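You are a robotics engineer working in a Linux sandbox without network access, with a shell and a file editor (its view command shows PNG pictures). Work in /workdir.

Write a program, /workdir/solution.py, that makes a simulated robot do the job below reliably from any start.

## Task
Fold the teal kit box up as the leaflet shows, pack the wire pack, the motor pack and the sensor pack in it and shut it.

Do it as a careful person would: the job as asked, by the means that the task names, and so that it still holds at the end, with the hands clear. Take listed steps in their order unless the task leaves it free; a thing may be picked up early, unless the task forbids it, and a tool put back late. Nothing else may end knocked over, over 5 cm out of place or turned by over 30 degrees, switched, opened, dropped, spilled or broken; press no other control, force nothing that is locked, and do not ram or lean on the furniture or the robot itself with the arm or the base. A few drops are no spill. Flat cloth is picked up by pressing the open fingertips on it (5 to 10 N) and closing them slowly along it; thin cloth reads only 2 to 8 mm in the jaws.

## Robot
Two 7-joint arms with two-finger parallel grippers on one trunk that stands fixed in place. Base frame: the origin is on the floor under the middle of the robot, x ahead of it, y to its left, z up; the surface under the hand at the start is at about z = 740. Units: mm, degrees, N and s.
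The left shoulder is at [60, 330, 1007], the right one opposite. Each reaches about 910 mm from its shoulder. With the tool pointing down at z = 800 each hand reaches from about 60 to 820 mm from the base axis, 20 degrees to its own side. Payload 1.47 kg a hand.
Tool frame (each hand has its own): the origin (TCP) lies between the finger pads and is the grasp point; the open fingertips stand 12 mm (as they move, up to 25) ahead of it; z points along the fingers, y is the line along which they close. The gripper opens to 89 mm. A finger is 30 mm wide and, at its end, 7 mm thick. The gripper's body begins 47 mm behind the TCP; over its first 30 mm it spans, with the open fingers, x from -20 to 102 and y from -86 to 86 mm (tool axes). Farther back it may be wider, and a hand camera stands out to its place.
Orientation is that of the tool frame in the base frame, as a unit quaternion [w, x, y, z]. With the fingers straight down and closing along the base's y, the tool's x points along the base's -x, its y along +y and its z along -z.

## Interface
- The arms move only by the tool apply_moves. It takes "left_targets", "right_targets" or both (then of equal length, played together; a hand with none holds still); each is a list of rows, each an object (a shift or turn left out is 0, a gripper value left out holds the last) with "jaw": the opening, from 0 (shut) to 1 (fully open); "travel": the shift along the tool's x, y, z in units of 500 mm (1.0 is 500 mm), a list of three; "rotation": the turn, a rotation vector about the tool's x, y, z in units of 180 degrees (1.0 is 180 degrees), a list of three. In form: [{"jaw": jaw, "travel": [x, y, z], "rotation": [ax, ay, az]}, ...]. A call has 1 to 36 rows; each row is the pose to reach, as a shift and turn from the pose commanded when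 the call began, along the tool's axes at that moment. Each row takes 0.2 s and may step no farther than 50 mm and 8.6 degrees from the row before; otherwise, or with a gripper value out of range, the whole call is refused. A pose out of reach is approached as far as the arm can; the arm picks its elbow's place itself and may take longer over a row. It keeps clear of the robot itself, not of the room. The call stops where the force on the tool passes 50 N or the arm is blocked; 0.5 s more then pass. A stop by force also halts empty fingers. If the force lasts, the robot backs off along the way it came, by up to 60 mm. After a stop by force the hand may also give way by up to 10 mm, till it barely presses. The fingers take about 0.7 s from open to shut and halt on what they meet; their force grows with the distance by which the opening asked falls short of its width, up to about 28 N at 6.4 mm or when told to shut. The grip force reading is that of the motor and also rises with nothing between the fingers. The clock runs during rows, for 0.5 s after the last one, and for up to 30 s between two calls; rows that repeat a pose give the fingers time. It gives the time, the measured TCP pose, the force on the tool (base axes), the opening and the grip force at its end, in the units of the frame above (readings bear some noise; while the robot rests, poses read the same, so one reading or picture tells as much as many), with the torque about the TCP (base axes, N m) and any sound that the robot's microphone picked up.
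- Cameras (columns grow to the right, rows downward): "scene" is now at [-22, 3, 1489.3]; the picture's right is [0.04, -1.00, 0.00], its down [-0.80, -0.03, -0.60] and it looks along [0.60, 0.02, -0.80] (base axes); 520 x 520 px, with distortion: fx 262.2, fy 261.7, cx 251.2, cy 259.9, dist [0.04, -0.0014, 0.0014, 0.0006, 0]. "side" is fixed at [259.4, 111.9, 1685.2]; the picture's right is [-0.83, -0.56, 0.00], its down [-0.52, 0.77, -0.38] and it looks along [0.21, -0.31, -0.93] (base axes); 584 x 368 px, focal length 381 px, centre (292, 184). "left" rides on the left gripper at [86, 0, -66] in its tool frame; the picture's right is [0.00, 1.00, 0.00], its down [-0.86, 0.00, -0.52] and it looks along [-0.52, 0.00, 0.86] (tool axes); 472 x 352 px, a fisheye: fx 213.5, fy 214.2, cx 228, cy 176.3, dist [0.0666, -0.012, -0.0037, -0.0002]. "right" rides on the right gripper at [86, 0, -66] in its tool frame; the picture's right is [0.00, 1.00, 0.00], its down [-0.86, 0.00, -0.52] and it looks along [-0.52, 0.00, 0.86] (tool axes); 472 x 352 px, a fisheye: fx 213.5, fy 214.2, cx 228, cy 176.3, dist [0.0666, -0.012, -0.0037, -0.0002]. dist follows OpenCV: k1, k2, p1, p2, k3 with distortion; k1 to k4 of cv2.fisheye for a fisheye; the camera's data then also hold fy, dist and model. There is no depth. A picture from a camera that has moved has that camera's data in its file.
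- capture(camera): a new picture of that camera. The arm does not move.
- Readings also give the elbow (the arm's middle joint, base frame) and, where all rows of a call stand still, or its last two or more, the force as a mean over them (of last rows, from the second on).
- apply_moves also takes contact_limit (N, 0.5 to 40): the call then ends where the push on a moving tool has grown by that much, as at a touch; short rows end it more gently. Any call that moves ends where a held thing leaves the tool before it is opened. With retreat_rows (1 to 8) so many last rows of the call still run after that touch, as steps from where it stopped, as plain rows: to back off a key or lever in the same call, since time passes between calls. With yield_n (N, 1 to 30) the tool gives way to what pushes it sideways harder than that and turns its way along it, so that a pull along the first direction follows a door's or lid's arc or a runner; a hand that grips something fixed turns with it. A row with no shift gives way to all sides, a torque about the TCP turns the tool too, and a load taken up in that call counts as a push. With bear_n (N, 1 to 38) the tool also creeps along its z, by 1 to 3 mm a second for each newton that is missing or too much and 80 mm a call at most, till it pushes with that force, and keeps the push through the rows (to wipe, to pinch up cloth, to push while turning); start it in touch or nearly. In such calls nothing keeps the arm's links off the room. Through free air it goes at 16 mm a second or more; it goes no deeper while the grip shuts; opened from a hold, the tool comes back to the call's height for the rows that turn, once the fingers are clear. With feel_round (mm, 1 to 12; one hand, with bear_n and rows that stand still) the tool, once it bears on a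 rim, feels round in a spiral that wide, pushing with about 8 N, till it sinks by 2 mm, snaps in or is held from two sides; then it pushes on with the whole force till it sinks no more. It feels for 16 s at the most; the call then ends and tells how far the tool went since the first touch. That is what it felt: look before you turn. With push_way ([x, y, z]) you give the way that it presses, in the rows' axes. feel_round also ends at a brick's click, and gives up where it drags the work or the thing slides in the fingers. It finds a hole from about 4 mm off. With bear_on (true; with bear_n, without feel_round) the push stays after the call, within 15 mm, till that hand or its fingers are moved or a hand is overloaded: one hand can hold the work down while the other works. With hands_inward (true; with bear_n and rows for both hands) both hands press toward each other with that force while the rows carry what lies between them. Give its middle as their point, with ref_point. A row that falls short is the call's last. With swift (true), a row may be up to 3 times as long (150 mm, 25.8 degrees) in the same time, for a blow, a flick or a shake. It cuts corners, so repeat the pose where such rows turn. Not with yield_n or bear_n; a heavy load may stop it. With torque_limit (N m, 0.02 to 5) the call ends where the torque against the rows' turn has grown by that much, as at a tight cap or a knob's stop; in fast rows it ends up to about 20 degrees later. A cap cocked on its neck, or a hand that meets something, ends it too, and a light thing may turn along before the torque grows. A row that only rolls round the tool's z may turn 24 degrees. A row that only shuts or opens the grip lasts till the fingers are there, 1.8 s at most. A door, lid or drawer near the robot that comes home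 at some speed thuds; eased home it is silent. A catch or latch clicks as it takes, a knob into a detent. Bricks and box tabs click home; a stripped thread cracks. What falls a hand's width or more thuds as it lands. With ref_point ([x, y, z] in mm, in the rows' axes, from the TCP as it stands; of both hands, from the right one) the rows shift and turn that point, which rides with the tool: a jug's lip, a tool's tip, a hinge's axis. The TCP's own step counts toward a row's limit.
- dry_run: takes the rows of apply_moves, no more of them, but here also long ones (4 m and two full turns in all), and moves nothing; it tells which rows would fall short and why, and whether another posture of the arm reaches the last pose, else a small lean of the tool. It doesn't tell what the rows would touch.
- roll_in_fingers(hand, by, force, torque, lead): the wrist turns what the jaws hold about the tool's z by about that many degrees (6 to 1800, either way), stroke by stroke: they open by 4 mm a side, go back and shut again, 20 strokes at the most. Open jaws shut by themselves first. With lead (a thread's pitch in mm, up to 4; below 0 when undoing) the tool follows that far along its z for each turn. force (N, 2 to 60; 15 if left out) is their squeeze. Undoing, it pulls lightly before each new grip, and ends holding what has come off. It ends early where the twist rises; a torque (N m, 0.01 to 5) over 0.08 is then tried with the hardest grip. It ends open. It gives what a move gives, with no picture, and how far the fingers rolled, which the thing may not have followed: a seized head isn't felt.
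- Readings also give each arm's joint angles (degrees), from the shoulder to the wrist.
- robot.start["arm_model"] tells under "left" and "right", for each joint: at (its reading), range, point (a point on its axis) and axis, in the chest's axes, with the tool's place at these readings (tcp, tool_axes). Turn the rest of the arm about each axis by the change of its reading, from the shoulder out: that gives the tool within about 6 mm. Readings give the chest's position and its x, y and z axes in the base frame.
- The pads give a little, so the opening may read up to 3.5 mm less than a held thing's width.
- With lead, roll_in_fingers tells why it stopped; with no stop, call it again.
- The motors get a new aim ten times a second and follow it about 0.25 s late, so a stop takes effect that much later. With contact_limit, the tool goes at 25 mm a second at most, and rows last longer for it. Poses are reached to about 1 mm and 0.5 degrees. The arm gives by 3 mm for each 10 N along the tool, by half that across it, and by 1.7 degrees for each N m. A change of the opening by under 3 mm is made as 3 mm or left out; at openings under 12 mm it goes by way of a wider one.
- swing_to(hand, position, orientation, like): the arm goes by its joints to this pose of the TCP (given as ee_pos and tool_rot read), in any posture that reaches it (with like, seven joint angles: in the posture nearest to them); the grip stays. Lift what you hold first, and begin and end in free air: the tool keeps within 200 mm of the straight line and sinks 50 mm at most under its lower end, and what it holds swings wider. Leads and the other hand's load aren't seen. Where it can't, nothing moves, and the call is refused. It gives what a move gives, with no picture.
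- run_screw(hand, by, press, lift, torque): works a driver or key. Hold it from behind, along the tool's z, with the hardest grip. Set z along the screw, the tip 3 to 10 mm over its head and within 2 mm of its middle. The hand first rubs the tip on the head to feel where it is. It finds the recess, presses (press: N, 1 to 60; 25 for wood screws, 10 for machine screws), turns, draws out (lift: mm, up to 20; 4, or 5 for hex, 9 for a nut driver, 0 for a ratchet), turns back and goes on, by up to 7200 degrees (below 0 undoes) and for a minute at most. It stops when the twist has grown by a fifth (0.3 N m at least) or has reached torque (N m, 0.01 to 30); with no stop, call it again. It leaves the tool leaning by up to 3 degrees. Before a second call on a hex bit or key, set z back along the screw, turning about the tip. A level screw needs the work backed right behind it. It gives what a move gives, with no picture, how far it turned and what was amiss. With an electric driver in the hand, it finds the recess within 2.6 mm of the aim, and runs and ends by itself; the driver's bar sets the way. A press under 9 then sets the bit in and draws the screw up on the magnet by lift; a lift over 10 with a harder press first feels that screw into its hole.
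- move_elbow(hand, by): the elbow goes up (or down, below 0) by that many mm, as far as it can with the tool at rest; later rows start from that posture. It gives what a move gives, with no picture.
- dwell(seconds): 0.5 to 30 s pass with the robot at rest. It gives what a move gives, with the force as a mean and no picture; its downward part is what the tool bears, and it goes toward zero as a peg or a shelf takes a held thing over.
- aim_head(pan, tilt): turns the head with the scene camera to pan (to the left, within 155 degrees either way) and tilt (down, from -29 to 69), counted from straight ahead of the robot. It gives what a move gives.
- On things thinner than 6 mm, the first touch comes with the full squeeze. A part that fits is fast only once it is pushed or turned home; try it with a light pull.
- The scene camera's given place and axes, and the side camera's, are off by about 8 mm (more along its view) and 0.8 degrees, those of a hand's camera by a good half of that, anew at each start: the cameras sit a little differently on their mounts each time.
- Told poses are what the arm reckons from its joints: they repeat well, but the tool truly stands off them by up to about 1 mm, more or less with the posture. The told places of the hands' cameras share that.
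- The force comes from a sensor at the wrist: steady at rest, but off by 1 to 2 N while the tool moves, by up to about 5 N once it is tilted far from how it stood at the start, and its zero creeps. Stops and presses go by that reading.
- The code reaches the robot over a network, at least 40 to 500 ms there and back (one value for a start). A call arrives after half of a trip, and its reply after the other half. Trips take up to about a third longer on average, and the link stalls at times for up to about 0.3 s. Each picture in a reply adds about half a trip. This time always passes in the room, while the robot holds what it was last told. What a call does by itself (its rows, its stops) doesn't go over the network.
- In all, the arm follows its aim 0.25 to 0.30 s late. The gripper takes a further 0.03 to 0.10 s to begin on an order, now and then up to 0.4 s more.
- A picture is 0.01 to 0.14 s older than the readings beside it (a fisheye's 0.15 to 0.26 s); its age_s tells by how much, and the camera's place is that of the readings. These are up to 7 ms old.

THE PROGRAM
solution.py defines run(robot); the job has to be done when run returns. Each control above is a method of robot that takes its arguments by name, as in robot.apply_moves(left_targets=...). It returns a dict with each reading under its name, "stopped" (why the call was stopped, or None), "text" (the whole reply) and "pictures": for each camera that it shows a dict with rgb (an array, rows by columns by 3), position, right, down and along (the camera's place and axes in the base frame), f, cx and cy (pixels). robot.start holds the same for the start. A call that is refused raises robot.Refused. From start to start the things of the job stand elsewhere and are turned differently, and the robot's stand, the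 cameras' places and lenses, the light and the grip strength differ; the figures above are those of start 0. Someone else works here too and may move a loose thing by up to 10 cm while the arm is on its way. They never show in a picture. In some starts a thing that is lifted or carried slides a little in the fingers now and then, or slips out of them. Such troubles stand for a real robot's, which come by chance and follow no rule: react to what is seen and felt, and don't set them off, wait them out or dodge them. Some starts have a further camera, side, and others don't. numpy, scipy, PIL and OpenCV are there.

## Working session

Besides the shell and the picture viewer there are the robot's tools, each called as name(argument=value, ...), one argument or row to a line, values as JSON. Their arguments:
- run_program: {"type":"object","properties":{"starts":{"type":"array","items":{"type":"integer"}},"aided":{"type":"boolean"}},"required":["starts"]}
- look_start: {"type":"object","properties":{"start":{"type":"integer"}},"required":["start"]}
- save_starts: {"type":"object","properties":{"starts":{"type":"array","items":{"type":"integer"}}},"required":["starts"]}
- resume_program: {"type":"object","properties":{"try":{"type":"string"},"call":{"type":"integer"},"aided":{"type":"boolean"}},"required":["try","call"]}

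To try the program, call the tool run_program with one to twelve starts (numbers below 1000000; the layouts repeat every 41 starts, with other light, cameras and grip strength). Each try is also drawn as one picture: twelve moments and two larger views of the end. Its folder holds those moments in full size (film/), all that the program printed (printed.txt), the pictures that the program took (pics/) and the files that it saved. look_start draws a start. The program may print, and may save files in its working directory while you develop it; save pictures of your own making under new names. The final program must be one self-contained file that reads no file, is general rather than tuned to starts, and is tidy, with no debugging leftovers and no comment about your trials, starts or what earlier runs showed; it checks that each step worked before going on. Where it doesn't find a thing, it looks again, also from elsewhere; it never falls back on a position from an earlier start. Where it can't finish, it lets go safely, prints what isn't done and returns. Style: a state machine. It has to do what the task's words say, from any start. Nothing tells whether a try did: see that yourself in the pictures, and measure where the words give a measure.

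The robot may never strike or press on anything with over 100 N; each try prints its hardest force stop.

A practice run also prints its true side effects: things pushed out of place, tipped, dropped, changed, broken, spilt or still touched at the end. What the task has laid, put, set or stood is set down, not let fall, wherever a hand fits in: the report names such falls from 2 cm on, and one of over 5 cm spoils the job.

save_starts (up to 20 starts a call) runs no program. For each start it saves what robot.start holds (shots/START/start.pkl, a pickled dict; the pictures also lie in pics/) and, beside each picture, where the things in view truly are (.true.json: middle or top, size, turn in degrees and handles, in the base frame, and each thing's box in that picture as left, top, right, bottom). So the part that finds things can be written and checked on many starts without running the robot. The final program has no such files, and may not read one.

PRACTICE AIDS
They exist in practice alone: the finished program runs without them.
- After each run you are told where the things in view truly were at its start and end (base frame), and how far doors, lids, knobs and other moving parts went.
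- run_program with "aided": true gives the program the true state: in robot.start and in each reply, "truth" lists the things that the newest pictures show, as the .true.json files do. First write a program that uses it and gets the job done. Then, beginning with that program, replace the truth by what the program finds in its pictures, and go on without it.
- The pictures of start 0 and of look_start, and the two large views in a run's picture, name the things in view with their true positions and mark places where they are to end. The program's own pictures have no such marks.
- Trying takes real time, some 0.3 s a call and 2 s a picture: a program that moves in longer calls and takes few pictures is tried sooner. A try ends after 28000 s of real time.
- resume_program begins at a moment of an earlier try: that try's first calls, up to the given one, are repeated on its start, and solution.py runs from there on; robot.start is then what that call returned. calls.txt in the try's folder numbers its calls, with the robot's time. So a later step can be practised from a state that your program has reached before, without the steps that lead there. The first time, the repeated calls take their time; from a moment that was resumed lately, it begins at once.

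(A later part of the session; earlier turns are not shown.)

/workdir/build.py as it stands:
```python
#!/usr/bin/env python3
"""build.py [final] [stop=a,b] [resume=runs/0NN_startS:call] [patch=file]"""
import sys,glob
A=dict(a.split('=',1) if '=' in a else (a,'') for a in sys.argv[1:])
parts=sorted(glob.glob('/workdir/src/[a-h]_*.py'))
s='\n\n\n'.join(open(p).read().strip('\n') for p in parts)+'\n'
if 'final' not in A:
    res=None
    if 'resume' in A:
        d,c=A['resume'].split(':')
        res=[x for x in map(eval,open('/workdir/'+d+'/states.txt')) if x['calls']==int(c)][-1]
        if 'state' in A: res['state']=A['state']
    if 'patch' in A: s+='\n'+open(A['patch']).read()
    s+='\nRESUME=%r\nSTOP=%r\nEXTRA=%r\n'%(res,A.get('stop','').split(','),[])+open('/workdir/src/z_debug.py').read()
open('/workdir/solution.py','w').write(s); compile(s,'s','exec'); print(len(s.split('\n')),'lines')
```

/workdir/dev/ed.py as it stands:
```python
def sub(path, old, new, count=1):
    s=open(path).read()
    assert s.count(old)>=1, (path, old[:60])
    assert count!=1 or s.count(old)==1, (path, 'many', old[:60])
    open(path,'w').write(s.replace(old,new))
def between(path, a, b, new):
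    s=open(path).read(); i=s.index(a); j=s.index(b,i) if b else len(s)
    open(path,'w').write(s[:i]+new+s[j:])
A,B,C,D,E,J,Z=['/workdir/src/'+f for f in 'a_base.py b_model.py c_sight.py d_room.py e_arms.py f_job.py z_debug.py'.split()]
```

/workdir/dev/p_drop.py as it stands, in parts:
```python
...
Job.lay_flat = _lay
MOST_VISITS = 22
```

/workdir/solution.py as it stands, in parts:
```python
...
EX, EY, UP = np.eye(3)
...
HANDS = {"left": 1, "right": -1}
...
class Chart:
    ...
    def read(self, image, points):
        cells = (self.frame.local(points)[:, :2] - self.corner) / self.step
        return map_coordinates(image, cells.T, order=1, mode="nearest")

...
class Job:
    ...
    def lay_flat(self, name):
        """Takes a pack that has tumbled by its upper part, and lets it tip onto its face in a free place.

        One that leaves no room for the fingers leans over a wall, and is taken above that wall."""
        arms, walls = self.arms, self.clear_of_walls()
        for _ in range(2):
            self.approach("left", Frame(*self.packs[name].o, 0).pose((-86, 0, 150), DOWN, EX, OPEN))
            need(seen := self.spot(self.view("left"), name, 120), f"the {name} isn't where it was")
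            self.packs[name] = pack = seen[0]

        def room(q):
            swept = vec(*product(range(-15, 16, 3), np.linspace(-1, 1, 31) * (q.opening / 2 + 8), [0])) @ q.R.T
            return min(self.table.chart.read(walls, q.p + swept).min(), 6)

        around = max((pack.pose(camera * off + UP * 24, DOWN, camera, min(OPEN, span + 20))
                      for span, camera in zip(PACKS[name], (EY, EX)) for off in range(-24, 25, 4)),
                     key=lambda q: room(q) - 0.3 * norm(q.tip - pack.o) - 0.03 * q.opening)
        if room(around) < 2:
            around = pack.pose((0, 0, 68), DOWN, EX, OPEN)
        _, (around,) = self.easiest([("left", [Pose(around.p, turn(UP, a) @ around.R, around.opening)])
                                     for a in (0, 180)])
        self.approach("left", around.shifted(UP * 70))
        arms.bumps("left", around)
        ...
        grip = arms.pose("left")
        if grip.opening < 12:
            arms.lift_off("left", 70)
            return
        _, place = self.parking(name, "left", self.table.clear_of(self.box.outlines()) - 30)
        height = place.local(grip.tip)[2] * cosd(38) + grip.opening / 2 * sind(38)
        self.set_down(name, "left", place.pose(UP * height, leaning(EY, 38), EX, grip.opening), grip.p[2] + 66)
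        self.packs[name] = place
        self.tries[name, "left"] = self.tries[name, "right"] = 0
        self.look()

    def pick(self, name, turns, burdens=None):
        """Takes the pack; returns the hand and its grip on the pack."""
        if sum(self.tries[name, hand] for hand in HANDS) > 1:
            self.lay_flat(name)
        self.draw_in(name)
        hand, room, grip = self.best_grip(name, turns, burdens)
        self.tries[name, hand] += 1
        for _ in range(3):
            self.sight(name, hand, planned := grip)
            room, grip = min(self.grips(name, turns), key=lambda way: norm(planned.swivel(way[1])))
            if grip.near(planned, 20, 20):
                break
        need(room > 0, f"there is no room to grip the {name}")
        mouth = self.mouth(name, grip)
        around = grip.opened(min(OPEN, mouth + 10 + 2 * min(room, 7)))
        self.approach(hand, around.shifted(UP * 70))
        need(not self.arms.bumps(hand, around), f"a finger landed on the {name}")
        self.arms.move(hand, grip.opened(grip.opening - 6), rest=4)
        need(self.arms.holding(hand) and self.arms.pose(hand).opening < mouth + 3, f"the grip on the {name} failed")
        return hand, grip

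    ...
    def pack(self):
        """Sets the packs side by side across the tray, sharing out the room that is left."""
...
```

```bash
cd /workdir && cat > /tmp/e.py <<'EOF'
exec(open('dev/ed.py').read())
sub(J, '''        self.tries[name, "left"] = self.tries[name, "right"] = 0
''', '')
sub(J, '''        if sum(self.tries[name, hand] for hand in HANDS) > 1:
            self.lay_flat(name)
''', '''        if sum(self.tries[name, hand] for hand in HANDS) // 2 > self.tries[name]:
            self.tries[name] += 1
            self.lay_flat(name)
''')
sub(J, 'camera * off + UP * 24', 'camera * off + UP * 15')
sub(J, '"""Takes a pack that has tumbled by its upper part, and lets it tip onto its face in a free place.', '"""Takes a pack that may have tumbled, and lets it tip onto its face in a free place.')
sub(J, '"""Takes the pack; returns the hand and its grip on the pack."""', '"""Takes the pack, laying it flat after every second failure; returns the hand and its grip on the pack."""')
EOF
python3 /tmp/e.py; dev/mkdrop 060_start168:270 "{'wire pack': [(20, 70, 60)], 'motor pack': [(0, 60, 0)], 'sensor pack': [(0, 150, 0), (-60, 170, 30)]}"; sed -i 's/^MOST_VISITS = 22/MOST_VISITS = 18/' solution.py; grep -n "^DROPS\|^MOST_V" solution.py; awk 'length>120' src/[a-h]_*.py
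```

```text
1918 lines
1749:MOST_VISITS = 14
1771:DROPS = {'wire pack': [(20, 70, 60)], 'motor pack': [(0, 60, 0)], 'sensor pack': [(0, 150, 0), (-60, 170, 30)]}
1791:MOST_VISITS = 18
```

resume_program(
  try="060_start168",
  call=270,
  aided=true,
)

```text
start 168: the program ran to its end; ended at 1197 s after 335 calls; force stops 0; side effects: none; picture: runs/067_start168/film.png
truly, at the start (base frame, mm): teal kit box middle [429.0, -30.0, 741.0], turned -174.0 degrees; wire pack middle [366.0, 233.0, 749.0], turned 128.0 degrees; teal kit box inside top [429.0, -31.0, 743.0], turned -174.0 degrees; motor pack middle [526.0, 251.0, 751.0], turned -37.0 degrees; sensor pack middle [625.0, 259.0, 749.0], turned 125.0 degrees; teal kit box back wall middle [439.0, -126.0, 741.0], turned to -0.0 degrees (shut 90.0, open 0.0); box leaflet middle [687.0, -130.0, 873.0], turned -91.0 degrees; teal kit box left back ear middle [551.0, -114.0, 741.0], turned to 0.0 degrees (shut 90.0, open 0.0); teal kit box left side middle [540.0, -17.0, 741.0], turned to -0.0 degrees (shut 90.0, open 0.0); teal kit box lid middle [449.0, -218.0, 741.0], turned to -0.0 degrees (shut 90.0, open 0.0); teal kit box right back ear middle [328.0, -138.0, 741.0], turned to 0.0 degrees (shut 90.0, open 0.0); teal kit box right side middle [317.0, -42.0, 741.0], turned to -0.0 degrees (shut 90.0, open 0.0); teal kit box front wall middle [418.0, 67.0, 741.0], turned to -0.0 degrees (shut 90.0, open 0.0); teal kit box left lid wing middle [550.0, -210.0, 741.0], turned to 0.0 degrees (shut 90.0, open 0.0); teal kit box left front ear middle [530.0, 79.0, 741.0], turned to -0.0 degrees (shut 90.0, open 0.0); teal kit box wall top middle [415.0, 96.0, 741.0], turned to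 -0.0 degrees (shut 90.0, open 0.0)
truly, at the end (base frame, mm): teal kit box middle [433.0, -30.0, 741.0], turned 180.0 degrees; wire pack middle [389.0, -28.0, 752.0], turned 90.0 degrees; teal kit box inside top [433.0, -32.0, 743.0], turned 180.0 degrees; motor pack middle [432.0, -30.0, 763.0], turned -91.0 degrees; sensor pack middle [484.0, -29.0, 752.0], turned -91.0 degrees; teal kit box wall top middle [434.0, 38.0, 793.0], turned to 83.5 degrees (shut 90.0, open 0.0); teal kit box inner wall middle [434.0, 34.0, 768.0], turned to 95.6 degrees (shut 90.0, open 0.0); teal kit box front wall middle [434.0, 42.0, 767.0], turned to 89.5 degrees (shut 90.0, open 0.0); teal kit box lid middle [432.0, -220.0, 742.0], turned to -0.0 degrees (shut 90.0, open 0.0); teal kit box right back ear middle [374.0, -102.0, 767.0], turned to 81.7 degrees (shut 90.0, open 0.0); teal kit box left back ear middle [491.0, -103.0, 767.0], turned to 80.9 degrees (shut 90.0, open 0.0); teal kit box back wall middle [433.0, -128.0, 742.0], turned to 0.0 degrees (shut 90.0, open 0.0); teal kit box left side middle [520.0, -31.0, 767.0], turned to 90.2 degrees (shut 90.0, open 0.0); teal kit box right side middle [346.0, -30.0, 767.0], turned to 89.4 degrees (shut 90.0, open 0.0); teal kit box right lid wing middle [331.0, -222.0, 742.0], turned to 0.1 degrees (shut 90.0, open 0.0); teal kit box left lid wing middle [533.0, -223.0, 742.0], turned to 0.2 degrees (shut 90.0, open 0.0)
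truly, parts that move: teal kit box back wall turns from 90 (shut) to 0 (open) degrees: -0 at the start, -0 to 0.1 on the way, 0 at the end; teal kit box left back ear turns from 90 (shut) to 0 (open) degrees: 0 at the start, 0 to 80.9 on the way, 80.9 at the end; teal kit box left side turns from 90 (shut) to 0 (open) degrees: -0 at the start, -0 to 90.3 on the way, 90.2 at the end; teal kit box lid turns from 90 (shut) to 0 (open) degrees: -0 at the start, -0.1 to -0 on the way, -0 at the end; teal kit box right back ear turns from 90 (shut) to 0 (open) degrees: 0 at the start, 0 to 81.7 on the way, 81.7 at the end; teal kit box right side turns from 90 (shut) to 0 (open) degrees: -0 at the start, -0 to 89.4 on the way, 89.4 at the end; teal kit box front wall turns from 90 (shut) to 0 (open) degrees: -0 at the start, -0 to 89.5 on the way, 89.5 at the end; teal kit box left lid wing turns from 90 (shut) to 0 (open) degrees: 0 at the start, 0 to 0.2 on the way, 0.2 at the end
Setback in pack: dropped
Setback in pack: there is no room to grip the wire pack
Setback in pack: the grip on the wire pack failed
Setback in pack: the grip on the wire pack failed
Setback in pack: dropped
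Setback in pack: there is no room to grip the motor pack
Setback in pack: the motor pack lies out of its place
Setback in pack: dropped
Setback in pack: dropped
```

```bash
cd /workdir && cat runs/067_start168/log.txt | grep -v "^  look\|^recover\|^pack" | cut -c1-200 | head -60
```

```text
  pick #275 wire pack left (367 234) err(-1.5 -0.1 -0.2) o35.5
  DROP wire pack (20, 70, 60) -> (37 90 18) yaw 174.0 tilt 90 [84.0, 36.0, 18.0]
  SETBACK #281 dropped
  SETBACK #303 there is no room to grip the wire pack
  LAY #329 wire pack -> (20 159 18) yaw 92.0 tilt 90 est (22 157 0)
  SETBACK #339 the grip on the wire pack failed
  SETBACK #359 the grip on the wire pack failed
  LAY #385 wire pack -> (22 189 9) yaw -178.0 tilt 180 est (21 190 0)
  pick #390 wire pack left (455 160) err(0.5 -1.4 -0.1) o35.5
  pick #405 motor pack left (526 251) err(1.0 0.1 0.1) o56.0
  DROP motor pack (0, 60, 0) -> (-2 51 31) yaw 85.0 tilt 90 [56.0, 40.0, 22.0]
  SETBACK #411 dropped
  SETBACK #439 there is no room to grip the motor pack
  LAY #466 motor pack -> (-12 189 20) yaw -91.0 tilt 90 est (-31 184 0)
  pick #475 motor pack left (415 160) err(-5.5 -0.5 -1.3) o56.0
  pick #490 motor pack left (412 162) err(-6.6 0.0 -0.8) o56.0
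  SETBACK #499 the motor pack lies out of its place
  pick #523 motor pack right (441 -28) err(1.2 0.0 0.9) o56.0
  pick #537 sensor pack left (625 259) err(0.8 -0.3 0.2) o61.4
  DROP sensor pack (0, 150, 0) -> (3 150 9) yaw 92.0 tilt 0 [62.0, 42.0, 18.0]
  SETBACK #543 dropped
  pick #558 sensor pack right (436 120) err(1.2 0.2 0.1) o61.4
  DROP sensor pack (-60, 170, 30) -> (-61 170 9) yaw 113.0 tilt 0 [62.0, 42.0, 18.0]
  SETBACK #564 dropped
  LAY #590 sensor pack -> (-58 168 9) yaw -180.0 tilt 0 est (-59 168 0)
  pick #596 sensor pack left (375 138) err(-0.3 -0.4 1.1) o62.1
END 1196s cpu 12s FW=89.5 WT=83.5 IW=95.6 FLAP=0.2 NS=89.4 NWG=0.1 NBE=81.7 NFE=89.6 FS=90.2 FWG=0.2 FBE=80.9 FFE=89.6
```

```bash
cd /workdir && mkdir -p dev/src_067 && cp src/*.py dev/src_067/ && ./build.py final && python3 -m py_compile solution.py && awk 'length>120' solution.py | wc -l; python3 -m pyflakes solution.py 2>&1 | head; python3 - <<'EOF'
import ast,re
s=open('solution.py').read(); t=ast.parse(s)
names=set()
for n in ast.walk(t):
    if isinstance(n,(ast.FunctionDef,ast.ClassDef)): names.add(n.name)
for n in t.body:
    if isinstance(n,ast.Assign):
        for x in ast.walk(n):
            if isinstance(x,ast.Name) and isinstance(x.ctx,ast.Store): names.add(x.id)
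    if isinstance(n,(ast.Import,ast.ImportFrom)):
        for a in n.names: names.add(a.asname or a.name)
for n in sorted(names):
    if len(re.findall(r'\b'+re.escape(n)+r'\b',s))<2 and not n.startswith('__'): print('unused',n)
EOF
grep -n -i "truth\|open(\|pickle\|debug\|trial\|layout\|start [0-9]\|earlier\|TODO\|print(" solution.py; sed -n 1,40p solution.py
```

```text
1770 lines
0
python3.13: No module named pyflakes
439:        trial = unpack(x)
440:        return np.concatenate([e.misses(trial, view.camera) for e, view in zip(edges, views)])
469:    def merit(trial):
470:        due, found = support(views, trial, 3)
471:        return 1.5 * found - 0.5 * due - min(0.3 * abs(trial.angles[name] - box.angles[name]), 7)
484:    def mismatch(trial):
485:        wrong = sum(((chart.paint([cast(eye, o, box.frame.o[2]) for o in trial.outlines()]) != (teal > 0.5))
487:        return wrong + 2 * sum(abs(trial.angles[name] - box.angles[name]) for name in SHUT)
1545:        todo = [name for name in ("near side", "far side") if self.short_of(name, 82)]
1546:        if not todo:
1548:        name = min(todo, key=lambda n: FIRST_SIDE[n].bother(self.table, self.arms, self.box.frame))
1549:        self.settle(WALLS if len(todo) == 1 else FIRST_SIDE[name])
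1556:            todo = [side for side in SIDES if self.box.angles[f"{side} {end} ear"] < 65]
1557:            if todo:
1560:                for side in todo:
1623:        todo = [name for name in PACKS if name not in self.packed]
1624:        if not todo:
1626:        name = todo[0]
1633:        gap = (80 - taken - sum(PACKS[n][1] for n in todo)) / (len(todo) + 1)
1648:        todo = [name for name in ("near wing", "far wing") if self.short_of(name, 85)]
1649:        if not todo:
1652:        self.fold_across(todo[0], 90)
1759:            print(f"Setback in {state}: {trouble}")
1764:        print("The box is folded, packed and shut.")
1769:    print("Not done: " + ", ".join(list(STEPS.values())[first:]) + ".")
"""Folds the teal kit box up, packs the three packs into it and shuts it.

The head's camera finds the flat blank, and the hands' cameras follow it through the work by fitting a model of
its panels to what they see. Units are mm, degrees and N."""

import re
from collections import Counter, defaultdict
from contextlib import suppress
from itertools import cycle, permutations, product

import cv2
import numpy as np
from scipy.ndimage import map_coordinates
from scipy.optimize import least_squares
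from scipy.spatial.transform import Rotation

EX, EY, UP = np.eye(3)
DOWN = -UP
OPEN = 88.8
HANDS = {"left": 1, "right": -1}


# ---------------------------------------------------------------- geometry

def vec(*v):
    return np.array(v, float)


def norm(v):
    return float(np.linalg.norm(v))


def unit(v):
    return np.asarray(v, float) / norm(v)


def sind(a):
    return np.sin(np.radians(a))
```

```bash
cd /workdir && sed -i 's/\btrial\b/guess/g' src/c_sight.py && grep -n "\bguess\b" src/c_sight.py && ./build.py final && awk 'length>120' solution.py | wc -l && python3 -m py_compile solution.py && md5sum solution.py && cp solution.py dev/final_068.py; for s in 329 330 333 344 347 355 356 360 364 331 338 366; do echo -n "$s:$((s%41)) "; done
```

```text
176:        guess = unpack(x)
177:        return np.concatenate([e.misses(guess, view.camera) for e, view in zip(edges, views)])
206:    def merit(guess):
207:        due, found = support(views, guess, 3)
208:        return 1.5 * found - 0.5 * due - min(0.3 * abs(guess.angles[name] - box.angles[name]), 7)
221:    def mismatch(guess):
222:        wrong = sum(((chart.paint([cast(eye, o, box.frame.o[2]) for o in guess.outlines()]) != (teal > 0.5))
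224:        return wrong + 2 * sum(abs(guess.angles[name] - box.angles[name]) for name in SHUT)
1770 lines
0
cc91f55d3523b9e3f482e91cf6f29b61  solution.py
329:1 330:2 333:5 344:16 347:19 355:27 356:28 360:32 364:36 331:3 338:10 366:38 
```

run_program(
  starts=[329,330,333,344,347,355,356,360,364,331,338,366],
  aided=false,
)

```text
start 329: the program ran to its end; ended at 1251 s after 627 calls; force stops 0; side effects: none; picture: runs/068_start329/film.png
truly, at the start (base frame, mm): teal kit box middle [639.0, -108.0, 741.0], turned -166.0 degrees; wire pack middle [368.0, 58.0, 749.0], turned 1.0 degrees; teal kit box inside top [639.0, -109.0, 743.0], turned -166.0 degrees; motor pack middle [432.0, -7.0, 751.0], turned 42.0 degrees; sensor pack middle [522.0, 158.0, 749.0], turned 118.0 degrees; teal kit box right side middle [530.0, -135.0, 741.0], turned to -0.0 degrees (shut 90.0, open 0.0); teal kit box right back ear middle [553.0, -229.0, 741.0], turned to 0.0 degrees (shut 90.0, open 0.0); teal kit box right front ear middle [506.0, -40.0, 741.0], turned to -0.0 degrees (shut 90.0, open 0.0); ceiling light key middle [770.0, 275.0, 1100.0], slid to -0.0 (shut 0.0, open 2.0); teal kit box right lid wing middle [587.0, -319.0, 741.0], turned to 0.0 degrees (shut 90.0, open 0.0); door lever middle [503.0, 589.0, 1021.0], turned to -0.0 degrees (shut 0.0, open 40.0); teal kit box inner wall middle [601.0, 42.0, 741.0], turned to -0.0 degrees (shut 90.0, open 0.0); teal kit box back wall middle [662.0, -202.0, 741.0], turned to -0.0 degrees (shut 90.0, open 0.0); teal kit box wall top middle [608.0, 15.0, 741.0], turned to -0.0 degrees (shut 90.0, open 0.0); teal kit box front wall middle [615.0, -13.0, 741.0], turned to -0.0 degrees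 (shut 90.0, open 0.0); teal kit box lid middle [685.0, -291.0, 741.0], turned to -0.0 degrees (shut 90.0, open 0.0)
truly, at the end (base frame, mm): teal kit box middle [489.0, 84.0, 741.0], turned -153.0 degrees; wire pack middle [447.0, 64.0, 752.0], turned -63.0 degrees; teal kit box inside top [490.0, 83.0, 743.0], turned -153.0 degrees; motor pack middle [487.0, 84.0, 754.0], turned 117.0 degrees; sensor pack middle [531.0, 106.0, 752.0], turned -63.0 degrees; teal kit box wall top middle [458.0, 145.0, 792.0], turned to 92.1 degrees (shut 90.0, open 0.0); teal kit box right front ear middle [407.0, 119.0, 767.0], turned to 89.6 degrees (shut 90.0, open 0.0); teal kit box front wall middle [457.0, 148.0, 767.0], turned to 89.4 degrees (shut 90.0, open 0.0); teal kit box inner wall middle [460.0, 142.0, 767.0], turned to 87.1 degrees (shut 90.0, open 0.0); teal kit box lid flap middle [462.0, 138.0, 767.0], turned to 85.7 degrees (shut 90.0, open 0.0); teal kit box lid middle [492.0, 78.0, 790.0], turned to 94.0 degrees (shut 90.0, open 0.0); teal kit box right lid wing middle [418.0, 43.0, 771.0], turned to 88.3 degrees (shut 90.0, open 0.0); teal kit box left front ear middle [510.0, 171.0, 767.0], turned to 89.6 degrees (shut 90.0, open 0.0); teal kit box right side middle [412.0, 45.0, 767.0], turned to 89.6 degrees (shut 90.0, open 0.0); teal kit box left lid wing middle [565.0, 117.0, 771.0], turned to 90.2 degrees (shut 90.0, open 0.0); teal kit box left side middle [567.0, 123.0, 767.0], turned to 89.6 degrees (shut 90.0, open 0.0)
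truly, parts that move: teal kit box right side turns from 90 (shut) to 0 (open) degrees: -0 at the start, -0 to 147.3 on the way, 89.6 at the end; teal kit box right back ear turns from 90 (shut) to 0 (open) degrees: 0 at the start, -30.1 to 143.9 on the way, 89.4 at the end; teal kit box right front ear turns from 90 (shut) to 0 (open) degrees: -0 at the start, -30.2 to 143.9 on the way, 89.6 at the end; ceiling light key slides from 0 (shut) to 2 (open) mm: -0 at the start, -0 to -0 on the way, -0 at the end; teal kit box right lid wing turns from 90 (shut) to 0 (open) degrees: 0 at the start, 0 to 149.6 on the way, 88.3 at the end; door lever turns from 0 (shut) to 40 (open) degrees: -0 at the start, -0 to -0 on the way, -0 at the end; teal kit box inner wall turns from 90 (shut) to 0 (open) degrees: -0 at the start, -0.1 to 111.2 on the way, 87.1 at the end; teal kit box back wall turns from 90 (shut) to 0 (open) degrees: -0 at the start, -0.7 to 90.5 on the way, 87.7 at the end
Setback in pack: the grip on the wire pack failed
The box is folded, packed and shut.

start 330: the program ran to its end; ended at 1037 s after 516 calls; force stops 0; side effects: none; picture: runs/068_start330/film.png
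truly, at the start (base frame, mm): teal kit box middle [331.0, -97.0, 741.0], turned -163.0 degrees; wire pack middle [266.0, 158.0, 749.0], turned 21.0 degrees; teal kit box inside top [331.0, -99.0, 743.0], turned -163.0 degrees; motor pack middle [573.0, 42.0, 751.0], turned 166.0 degrees; sensor pack middle [413.0, 171.0, 749.0], turned 136.0 degrees; teal kit box left front ear middle [410.0, 28.0, 741.0], turned to -0.0 degrees (shut 90.0, open 0.0); ceiling light key middle [739.0, 50.0, 1100.0], slid to -0.0 (shut 0.0, open 2.0); teal kit box left side middle [438.0, -65.0, 741.0], turned to -0.0 degrees (shut 90.0, open 0.0); teal kit box back wall middle [359.0, -190.0, 741.0], turned to -0.0 degrees (shut 90.0, open 0.0); teal kit box left back ear middle [466.0, -157.0, 741.0], turned to 0.0 degrees (shut 90.0, open 0.0); teal kit box front wall middle [303.0, -4.0, 741.0], turned to -0.0 degrees (shut 90.0, open 0.0); teal kit box wall top middle [294.0, 23.0, 741.0], turned to -0.0 degrees (shut 90.0, open 0.0); teal kit box inner wall middle [286.0, 50.0, 741.0], turned to -0.0 degrees (shut 90.0, open 0.0); teal kit box right side middle [224.0, -130.0, 741.0], turned to -0.0 degrees (shut 90.0, open 0.0); teal kit box right back ear middle [252.0, -223.0, 741.0], turned to 0.0 degrees (shut 90.0, open 0.0); teal kit box lid middle [386.0, -278.0, 741.0], turned to -0.0 degrees (shut 90.0, open 0.0)
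truly, at the end (base frame, mm): teal kit box middle [397.0, -87.0, 741.0], turned -180.0 degrees; wire pack middle [351.0, -90.0, 752.0], turned -90.0 degrees; teal kit box inside top [397.0, -89.0, 743.0], turned -180.0 degrees; motor pack middle [397.0, -87.0, 754.0], turned 91.0 degrees; sensor pack middle [448.0, -87.0, 752.0], turned 91.0 degrees; teal kit box wall top middle [397.0, -19.0, 792.0], turned to 94.8 degrees (shut 90.0, open 0.0); teal kit box front wall middle [397.0, -15.0, 767.0], turned to 89.5 degrees (shut 90.0, open 0.0); teal kit box inner wall middle [397.0, -23.0, 767.0], turned to 84.3 degrees (shut 90.0, open 0.0); teal kit box lid flap middle [397.0, -27.0, 765.0], turned to 84.5 degrees (shut 90.0, open 0.0); teal kit box lid middle [397.0, -94.0, 789.0], turned to 95.1 degrees (shut 90.0, open 0.0); teal kit box right front ear middle [339.0, -19.0, 767.0], turned to 89.6 degrees (shut 90.0, open 0.0); teal kit box left front ear middle [454.0, -19.0, 767.0], turned to 89.6 degrees (shut 90.0, open 0.0); teal kit box right lid wing middle [315.0, -92.0, 770.0], turned to 89.3 degrees (shut 90.0, open 0.0); teal kit box left lid wing middle [479.0, -92.0, 770.0], turned to 88.9 degrees (shut 90.0, open 0.0); teal kit box right side middle [310.0, -88.0, 767.0], turned to 89.8 degrees (shut 90.0, open 0.0); teal kit box left side middle [484.0, -87.0, 767.0], turned to 89.8 degrees (shut 90.0, open 0.0)
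truly, parts that move: teal kit box left front ear turns from 90 (shut) to 0 (open) degrees: -0 at the start, -38 to 144.2 on the way, 89.6 at the end; ceiling light key slides from 0 (shut) to 2 (open) mm: -0 at the start, -0 to -0 on the way, -0 at the end; teal kit box left side turns from 90 (shut) to 0 (open) degrees: -0 at the start, -0 to 149.1 on the way, 89.8 at the end; teal kit box back wall turns from 90 (shut) to 0 (open) degrees: -0 at the start, -0.4 to 90.5 on the way, 87.7 at the end; teal kit box left back ear turns from 90 (shut) to 0 (open) degrees: 0 at the start, -37.9 to 151.1 on the way, 89.5 at the end; teal kit box front wall turns from 90 (shut) to 0 (open) degrees: -0 at the start, -0.1 to 90.8 on the way, 89.5 at the end; teal kit box wall top turns from 90 (shut) to 0 (open) degrees: -0 at the start, -0 to 144.5 on the way, 94.8 at the end; teal kit box inner wall turns from 90 (shut) to 0 (open) degrees: -0 at the start, -0.1 to 109.7 on the way, 84.3 at the end
The box is folded, packed and shut.

start 333: the program ran to its end; ended at 1191 s after 534 calls; force stops 0; side effects: none; picture: runs/068_start333/film.png
truly, at the start (base frame, mm): teal kit box middle [353.0, -122.0, 741.0], turned 174.0 degrees; wire pack middle [293.0, 202.0, 749.0], turned 108.0 degrees; teal kit box inside top [353.0, -124.0, 743.0], turned 174.0 degrees; motor pack middle [378.0, 193.0, 751.0], turned -3.0 degrees; sensor pack middle [572.0, 168.0, 749.0], turned 153.0 degrees; box leaflet middle [638.0, -206.0, 873.0], turned -89.0 degrees; teal kit box left back ear middle [455.0, -229.0, 741.0], turned to 0.0 degrees (shut 90.0, open 0.0); teal kit box left side middle [464.0, -133.0, 741.0], turned to -0.0 degrees (shut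 90.0, open 0.0); teal kit box back wall middle [343.0, -219.0, 741.0], turned to -0.0 degrees (shut 90.0, open 0.0); teal kit box left lid wing middle [434.0, -323.0, 741.0], turned to 0.0 degrees (shut 90.0, open 0.0); teal kit box left front ear middle [474.0, -36.0, 741.0], turned to -0.0 degrees (shut 90.0, open 0.0); teal kit box lid middle [334.0, -310.0, 741.0], turned to -0.0 degrees (shut 90.0, open 0.0); teal kit box front wall middle [363.0, -25.0, 741.0], turned to -0.0 degrees (shut 90.0, open 0.0); ceiling light key middle [739.0, 100.0, 1100.0], slid to -0.0 (shut 0.0, open 2.0); teal kit box wall top middle [366.0, 4.0, 741.0], turned to -0.0 degrees (shut 90.0, open 0.0); teal kit box right back ear middle [232.0, -207.0, 741.0], turned to 0.0 degrees (shut 90.0, open 0.0)
truly, at the end (base frame, mm): teal kit box middle [400.0, -87.0, 741.0], turned 179.0 degrees; wire pack middle [353.0, -87.0, 752.0], turned 90.0 degrees; teal kit box inside top [400.0, -89.0, 743.0], turned 179.0 degrees; motor pack middle [401.0, -85.0, 754.0], turned 91.0 degrees; sensor pack middle [449.0, -86.0, 752.0], turned 90.0 degrees; teal kit box wall top middle [401.0, -19.0, 792.0], turned to 90.9 degrees (shut 90.0, open 0.0); teal kit box front wall middle [401.0, -15.0, 767.0], turned to 89.4 degrees (shut 90.0, open 0.0); teal kit box inner wall middle [401.0, -23.0, 767.0], turned to 88.3 degrees (shut 90.0, open 0.0); teal kit box lid flap middle [401.0, -27.0, 767.0], turned to 85.3 degrees (shut 90.0, open 0.0); teal kit box lid middle [400.0, -94.0, 790.0], turned to 94.4 degrees (shut 90.0, open 0.0); teal kit box right front ear middle [344.0, -18.0, 767.0], turned to 89.6 degrees (shut 90.0, open 0.0); teal kit box left front ear middle [458.0, -19.0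, 767.0], turned to 89.6 degrees (shut 90.0, open 0.0); teal kit box right lid wing middle [318.0, -91.0, 771.0], turned to 88.1 degrees (shut 90.0, open 0.0); teal kit box left lid wing middle [482.0, -93.0, 771.0], turned to 90.1 degrees (shut 90.0, open 0.0); teal kit box right side middle [314.0, -86.0, 767.0], turned to 89.6 degrees (shut 90.0, open 0.0); teal kit box left side middle [487.0, -88.0, 767.0], turned to 89.6 degrees (shut 90.0, open 0.0)
truly, parts that move: teal kit box left back ear turns from 90 (shut) to 0 (open) degrees: 0 at the start, -33.4 to 144.8 on the way, 89.5 at the end; teal kit box left side turns from 90 (shut) to 0 (open) degrees: -0 at the start, -0 to 148.1 on the way, 89.6 at the end; teal kit box back wall turns from 90 (shut) to 0 (open) degrees: -0 at the start, -0.3 to 90.5 on the way, 87.6 at the end; teal kit box left lid wing turns from 90 (shut) to 0 (open) degrees: 0 at the start, 0 to 153.8 on the way, 90.1 at the end; teal kit box left front ear turns from 90 (shut) to 0 (open) degrees: -0 at the start, -33.5 to 144.6 on the way, 89.6 at the end; teal kit box lid turns from 90 (shut) to 0 (open) degrees: -0 at the start, -0.2 to 94.4 on the way, 94.4 at the end; teal kit box front wall turns from 90 (shut) to 0 (open) degrees: -0 at the start, -0.1 to 90.6 on the way, 89.4 at the end; ceiling light key slides from 0 (shut) to 2 (open) mm: -0 at the start, -0 to -0 on the way, -0 at the end
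The box is folded, packed and shut.

start 344: the program ran to its end; ended at 1061 s after 531 calls; force stops 0; side effects: none; picture: runs/068_start344/film.png
truly, at the start (base frame, mm): teal kit box middle [344.0, -105.0, 741.0], turned -157.0 degrees; wire pack middle [380.0, 196.0, 749.0], turned 171.0 degrees; teal kit box inside top [345.0, -106.0, 743.0], turned -157.0 degrees; motor pack middle [292.0, 154.0, 751.0], turned 106.0 degrees; sensor pack middle [556.0, 69.0, 749.0], turned 85.0 degrees; box leaflet middle [644.0, -249.0, 873.0], turned -91.0 degrees; teal kit box left lid wing middle [513.0, -242.0, 741.0], turned to 0.0 degrees (shut 90.0, open 0.0); teal kit box left back ear middle [485.0, -150.0, 742.0], turned to 0.0 degrees (shut 90.0, open 0.0); teal kit box lid middle [418.0, -279.0, 741.0], turned to -0.0 degrees (shut 90.0, open 0.0); teal kit box back wall middle [382.0, -194.0, 742.0], turned to 0.0 degrees (shut 90.0, open 0.0); teal kit box left side middle [448.0, -61.0, 741.0], turned to 0.0 degrees (shut 90.0, open 0.0); teal kit box lid flap middle [452.0, -359.0, 741.0], turned to 0.0 degrees (shut 90.0, open 0.0); teal kit box right lid wing middle [326.0, -321.0, 741.0], turned to 0.0 degrees (shut 90.0, open 0.0); teal kit box right back ear middle [279.0, -237.0, 742.0], turned to 0.0 degrees (shut 90.0, open 0.0); teal kit box left front ear middle [410.0, 29.0, 741.0], turned to -0.0 degrees (shut 90.0, open 0.0); ceiling light key middle [739.0, 50.0, 1100.0], slid to -0.0 (shut 0.0, open 2.0)
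truly, at the end (base frame, mm): teal kit box middle [419.0, -37.0, 741.0], turned -180.0 degrees; wire pack middle [373.0, -36.0, 752.0], turned 90.0 degrees; teal kit box inside top [419.0, -38.0, 743.0], turned -180.0 degrees; motor pack middle [418.0, -40.0, 754.0], turned 90.0 degrees; sensor pack middle [469.0, -36.0, 752.0], turned 90.0 degrees; teal kit box wall top middle [418.0, 32.0, 792.0], turned to 94.9 degrees (shut 90.0, open 0.0); teal kit box front wall middle [418.0, 35.0, 767.0], turned to 89.5 degrees (shut 90.0, open 0.0); teal kit box inner wall middle [418.0, 28.0, 767.0], turned to 84.3 degrees (shut 90.0, open 0.0); teal kit box lid flap middle [418.0, 23.0, 765.0], turned to 84.5 degrees (shut 90.0, open 0.0); teal kit box lid middle [419.0, -44.0, 789.0], turned to 95.1 degrees (shut 90.0, open 0.0); teal kit box left front ear middle [476.0, 32.0, 767.0], turned to 89.6 degrees (shut 90.0, open 0.0); teal kit box right front ear middle [361.0, 31.0, 767.0], turned to 89.6 degrees (shut 90.0, open 0.0); teal kit box left lid wing middle [501.0, -41.0, 770.0], turned to 89.5 degrees (shut 90.0, open 0.0); teal kit box right lid wing middle [337.0, -42.0, 770.0], turned to 89.2 degrees (shut 90.0, open 0.0); teal kit box left side middle [505.0, -36.0, 767.0], turned to 89.8 degrees (shut 90.0, open 0.0); teal kit box right side middle [332.0, -37.0, 767.0], turned to 89.8 degrees (shut 90.0, open 0.0)
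truly, parts that move: teal kit box left lid wing turns from 90 (shut) to 0 (open) degrees: 0 at the start, 0 to 151.8 on the way, 89.5 at the end; teal kit box left back ear turns from 90 (shut) to 0 (open) degrees: 0 at the start, -29.1 to 144.7 on the way, 89.5 at the end; teal kit box lid turns from 90 (shut) to 0 (open) degrees: -0 at the start, -0.2 to 95.1 on the way, 95.1 at the end; teal kit box back wall turns from 90 (shut) to 0 (open) degrees: 0 at the start, -0.7 to 90.5 on the way, 87.7 at the end; teal kit box left side turns from 90 (shut) to 0 (open) degrees: 0 at the start, 0 to 147.1 on the way, 89.8 at the end; teal kit box lid flap turns from 90 (shut) to 0 (open) degrees: 0 at the start, 0 to 111.1 on the way, 84.5 at the end; teal kit box right lid wing turns from 90 (shut) to 0 (open) degrees: 0 at the start, 0 to 151.8 on the way, 89.2 at the end; teal kit box right back ear turns from 90 (shut) to 0 (open) degrees: 0 at the start, -35.8 to 145.6 on the way, 89.5 at the end
The box is folded, packed and shut.

start 347: the program ran to its end; ended at 1232 s after 538 calls; force stops 0; side effects: none; picture: runs/068_start347/film.png
truly, at the start (base frame, mm): teal kit box middle [378.0, -149.0, 741.0], turned -178.0 degrees; wire pack middle [371.0, 103.0, 749.0], turned -121.0 degrees; teal kit box inside top [378.0, -150.0, 743.0], turned -178.0 degrees; motor pack middle [258.0, 87.0, 751.0], turned -88.0 degrees; sensor pack middle [516.0, 93.0, 749.0], turned -121.0 degrees; teal kit box inner wall middle [374.0, 6.0, 741.0], turned to -0.0 degrees (shut 90.0, open 0.0); teal kit box wall top middle [374.0, -23.0, 741.0], turned to -0.0 degrees (shut 90.0, open 0.0); teal kit box front wall middle [375.0, -51.0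, 741.0], turned to -0.0 degrees (shut 90.0, open 0.0); teal kit box right side middle [266.0, -152.0, 741.0], turned to -0.0 degrees (shut 90.0, open 0.0); teal kit box left front ear middle [487.0, -48.0, 741.0], turned to -0.0 degrees (shut 90.0, open 0.0); teal kit box left side middle [490.0, -146.0, 741.0], turned to -0.0 degrees (shut 90.0, open 0.0); teal kit box back wall middle [380.0, -246.0, 741.0], turned to -0.0 degrees (shut 90.0, open 0.0); teal kit box right front ear middle [263.0, -54.0, 741.0], turned to -0.0 degrees (shut 90.0, open 0.0); teal kit box right back ear middle [268.0, -248.0, 741.0], turned to 0.0 degrees (shut 90.0, open 0.0); ceiling light key middle [739.0, -50.0, 1100.0], slid to -0.0 (shut 0.0, open 2.0); teal kit box left back ear middle [492.0, -242.0, 741.0], turned to 0.0 degrees (shut 90.0, open 0.0)
truly, at the end (base frame, mm): teal kit box middle [390.0, -101.0, 741.0], turned -180.0 degrees; wire pack middle [344.0, -105.0, 752.0], turned -89.0 degrees; teal kit box inside top [390.0, -103.0, 743.0], turned -180.0 degrees; motor pack middle [389.0, -101.0, 754.0], turned 90.0 degrees; sensor pack middle [441.0, -101.0, 752.0], turned -89.0 degrees; teal kit box wall top middle [390.0, -32.0, 792.0], turned to 92.7 degrees (shut 90.0, open 0.0); teal kit box front wall middle [390.0, -29.0, 767.0], turned to 89.5 degrees (shut 90.0, open 0.0); teal kit box inner wall middle [390.0, -36.0, 767.0], turned to 86.5 degrees (shut 90.0, open 0.0); teal kit box lid flap middle [390.0, -41.0, 765.0], turned to 84.7 degrees (shut 90.0, open 0.0); teal kit box lid middle [390.0, -108.0, 789.0], turned to 95.0 degrees (shut 90.0, open 0.0); teal kit box right front ear middle [332.0, -33.0, 767.0], turned to 89.6 degrees (shut 90.0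, open 0.0); teal kit box left front ear middle [447.0, -32.0, 767.0], turned to 89.6 degrees (shut 90.0, open 0.0); teal kit box right lid wing middle [308.0, -106.0, 770.0], turned to 88.6 degrees (shut 90.0, open 0.0); teal kit box left lid wing middle [472.0, -105.0, 770.0], turned to 88.6 degrees (shut 90.0, open 0.0); teal kit box right side middle [303.0, -101.0, 767.0], turned to 89.7 degrees (shut 90.0, open 0.0); teal kit box left side middle [477.0, -100.0, 767.0], turned to 89.7 degrees (shut 90.0, open 0.0)
truly, parts that move: teal kit box inner wall turns from 90 (shut) to 0 (open) degrees: -0 at the start, -0.1 to 109.8 on the way, 86.5 at the end; teal kit box wall top turns from 90 (shut) to 0 (open) degrees: -0 at the start, -0 to 143.2 on the way, 92.7 at the end; teal kit box front wall turns from 90 (shut) to 0 (open) degrees: -0 at the start, -0.2 to 90.6 on the way, 89.5 at the end; teal kit box right side turns from 90 (shut) to 0 (open) degrees: -0 at the start, -0 to 147.1 on the way, 89.7 at the end; teal kit box left front ear turns from 90 (shut) to 0 (open) degrees: -0 at the start, -46.4 to 144.5 on the way, 89.6 at the end; teal kit box left side turns from 90 (shut) to 0 (open) degrees: -0 at the start, -0 to 151.2 on the way, 89.7 at the end; teal kit box back wall turns from 90 (shut) to 0 (open) degrees: -0 at the start, -0.5 to 90.5 on the way, 87.7 at the end; teal kit box right front ear turns from 90 (shut) to 0 (open) degrees: -0 at the start, -29.2 to 145 on the way, 89.6 at the end
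The box is folded, packed and shut.

start 355: the program ran to its end; ended at 1276 s after 560 calls; force stops 0; side effects: none; picture: runs/068_start355/film.png
truly, at the start (base frame, mm): teal kit box middle [493.0, -189.0, 741.0], turned 11.0 degrees; wire pack middle [570.0, 184.0, 749.0], turned 166.0 degrees; teal kit box inside top [493.0, -187.0, 743.0], turned 11.0 degrees; motor pack middle [427.0, 217.0, 751.0], turned -24.0 degrees; sensor pack middle [737.0, 186.0, 749.0], turned -125.0 degrees; teal kit box lid flap middle [441.0, 83.0, 741.0], turned to 0.0 degrees (shut 90.0, open 0.0); teal kit box lid middle [457.0, -3.0, 741.0], turned to 0.0 degrees (shut 90.0, open 0.0); teal kit box right lid wing middle [556.0, 19.0, 741.0], turned to 0.0 degrees (shut 90.0, open 0.0); teal kit box left lid wing middle [357.0, -19.0, 741.0], turned to 0.0 degrees (shut 90.0, open 0.0); teal kit box left side middle [383.0, -210.0, 741.0], turned to -0.0 degrees (shut 90.0, open 0.0); teal kit box left front ear middle [401.0, -305.0, 741.0], turned to -0.0 degrees (shut 90.0, open 0.0); teal kit box left back ear middle [365.0, -115.0, 741.0], turned to 0.0 degrees (shut 90.0, open 0.0); teal kit box front wall middle [511.0, -284.0, 741.0], turned to -0.0 degrees (shut 90.0, open 0.0); teal kit box back wall middle [475.0, -93.0, 741.0], turned to -0.0 degrees (shut 90.0, open 0.0); teal kit box wall top middle [516.0, -313.0, 741.0], turned to -0.0 degrees (shut 90.0, open 0.0); teal kit box inner wall middle [522.0, -341.0, 741.0], turned to -0.0 degrees (shut 90.0, open 0.0)
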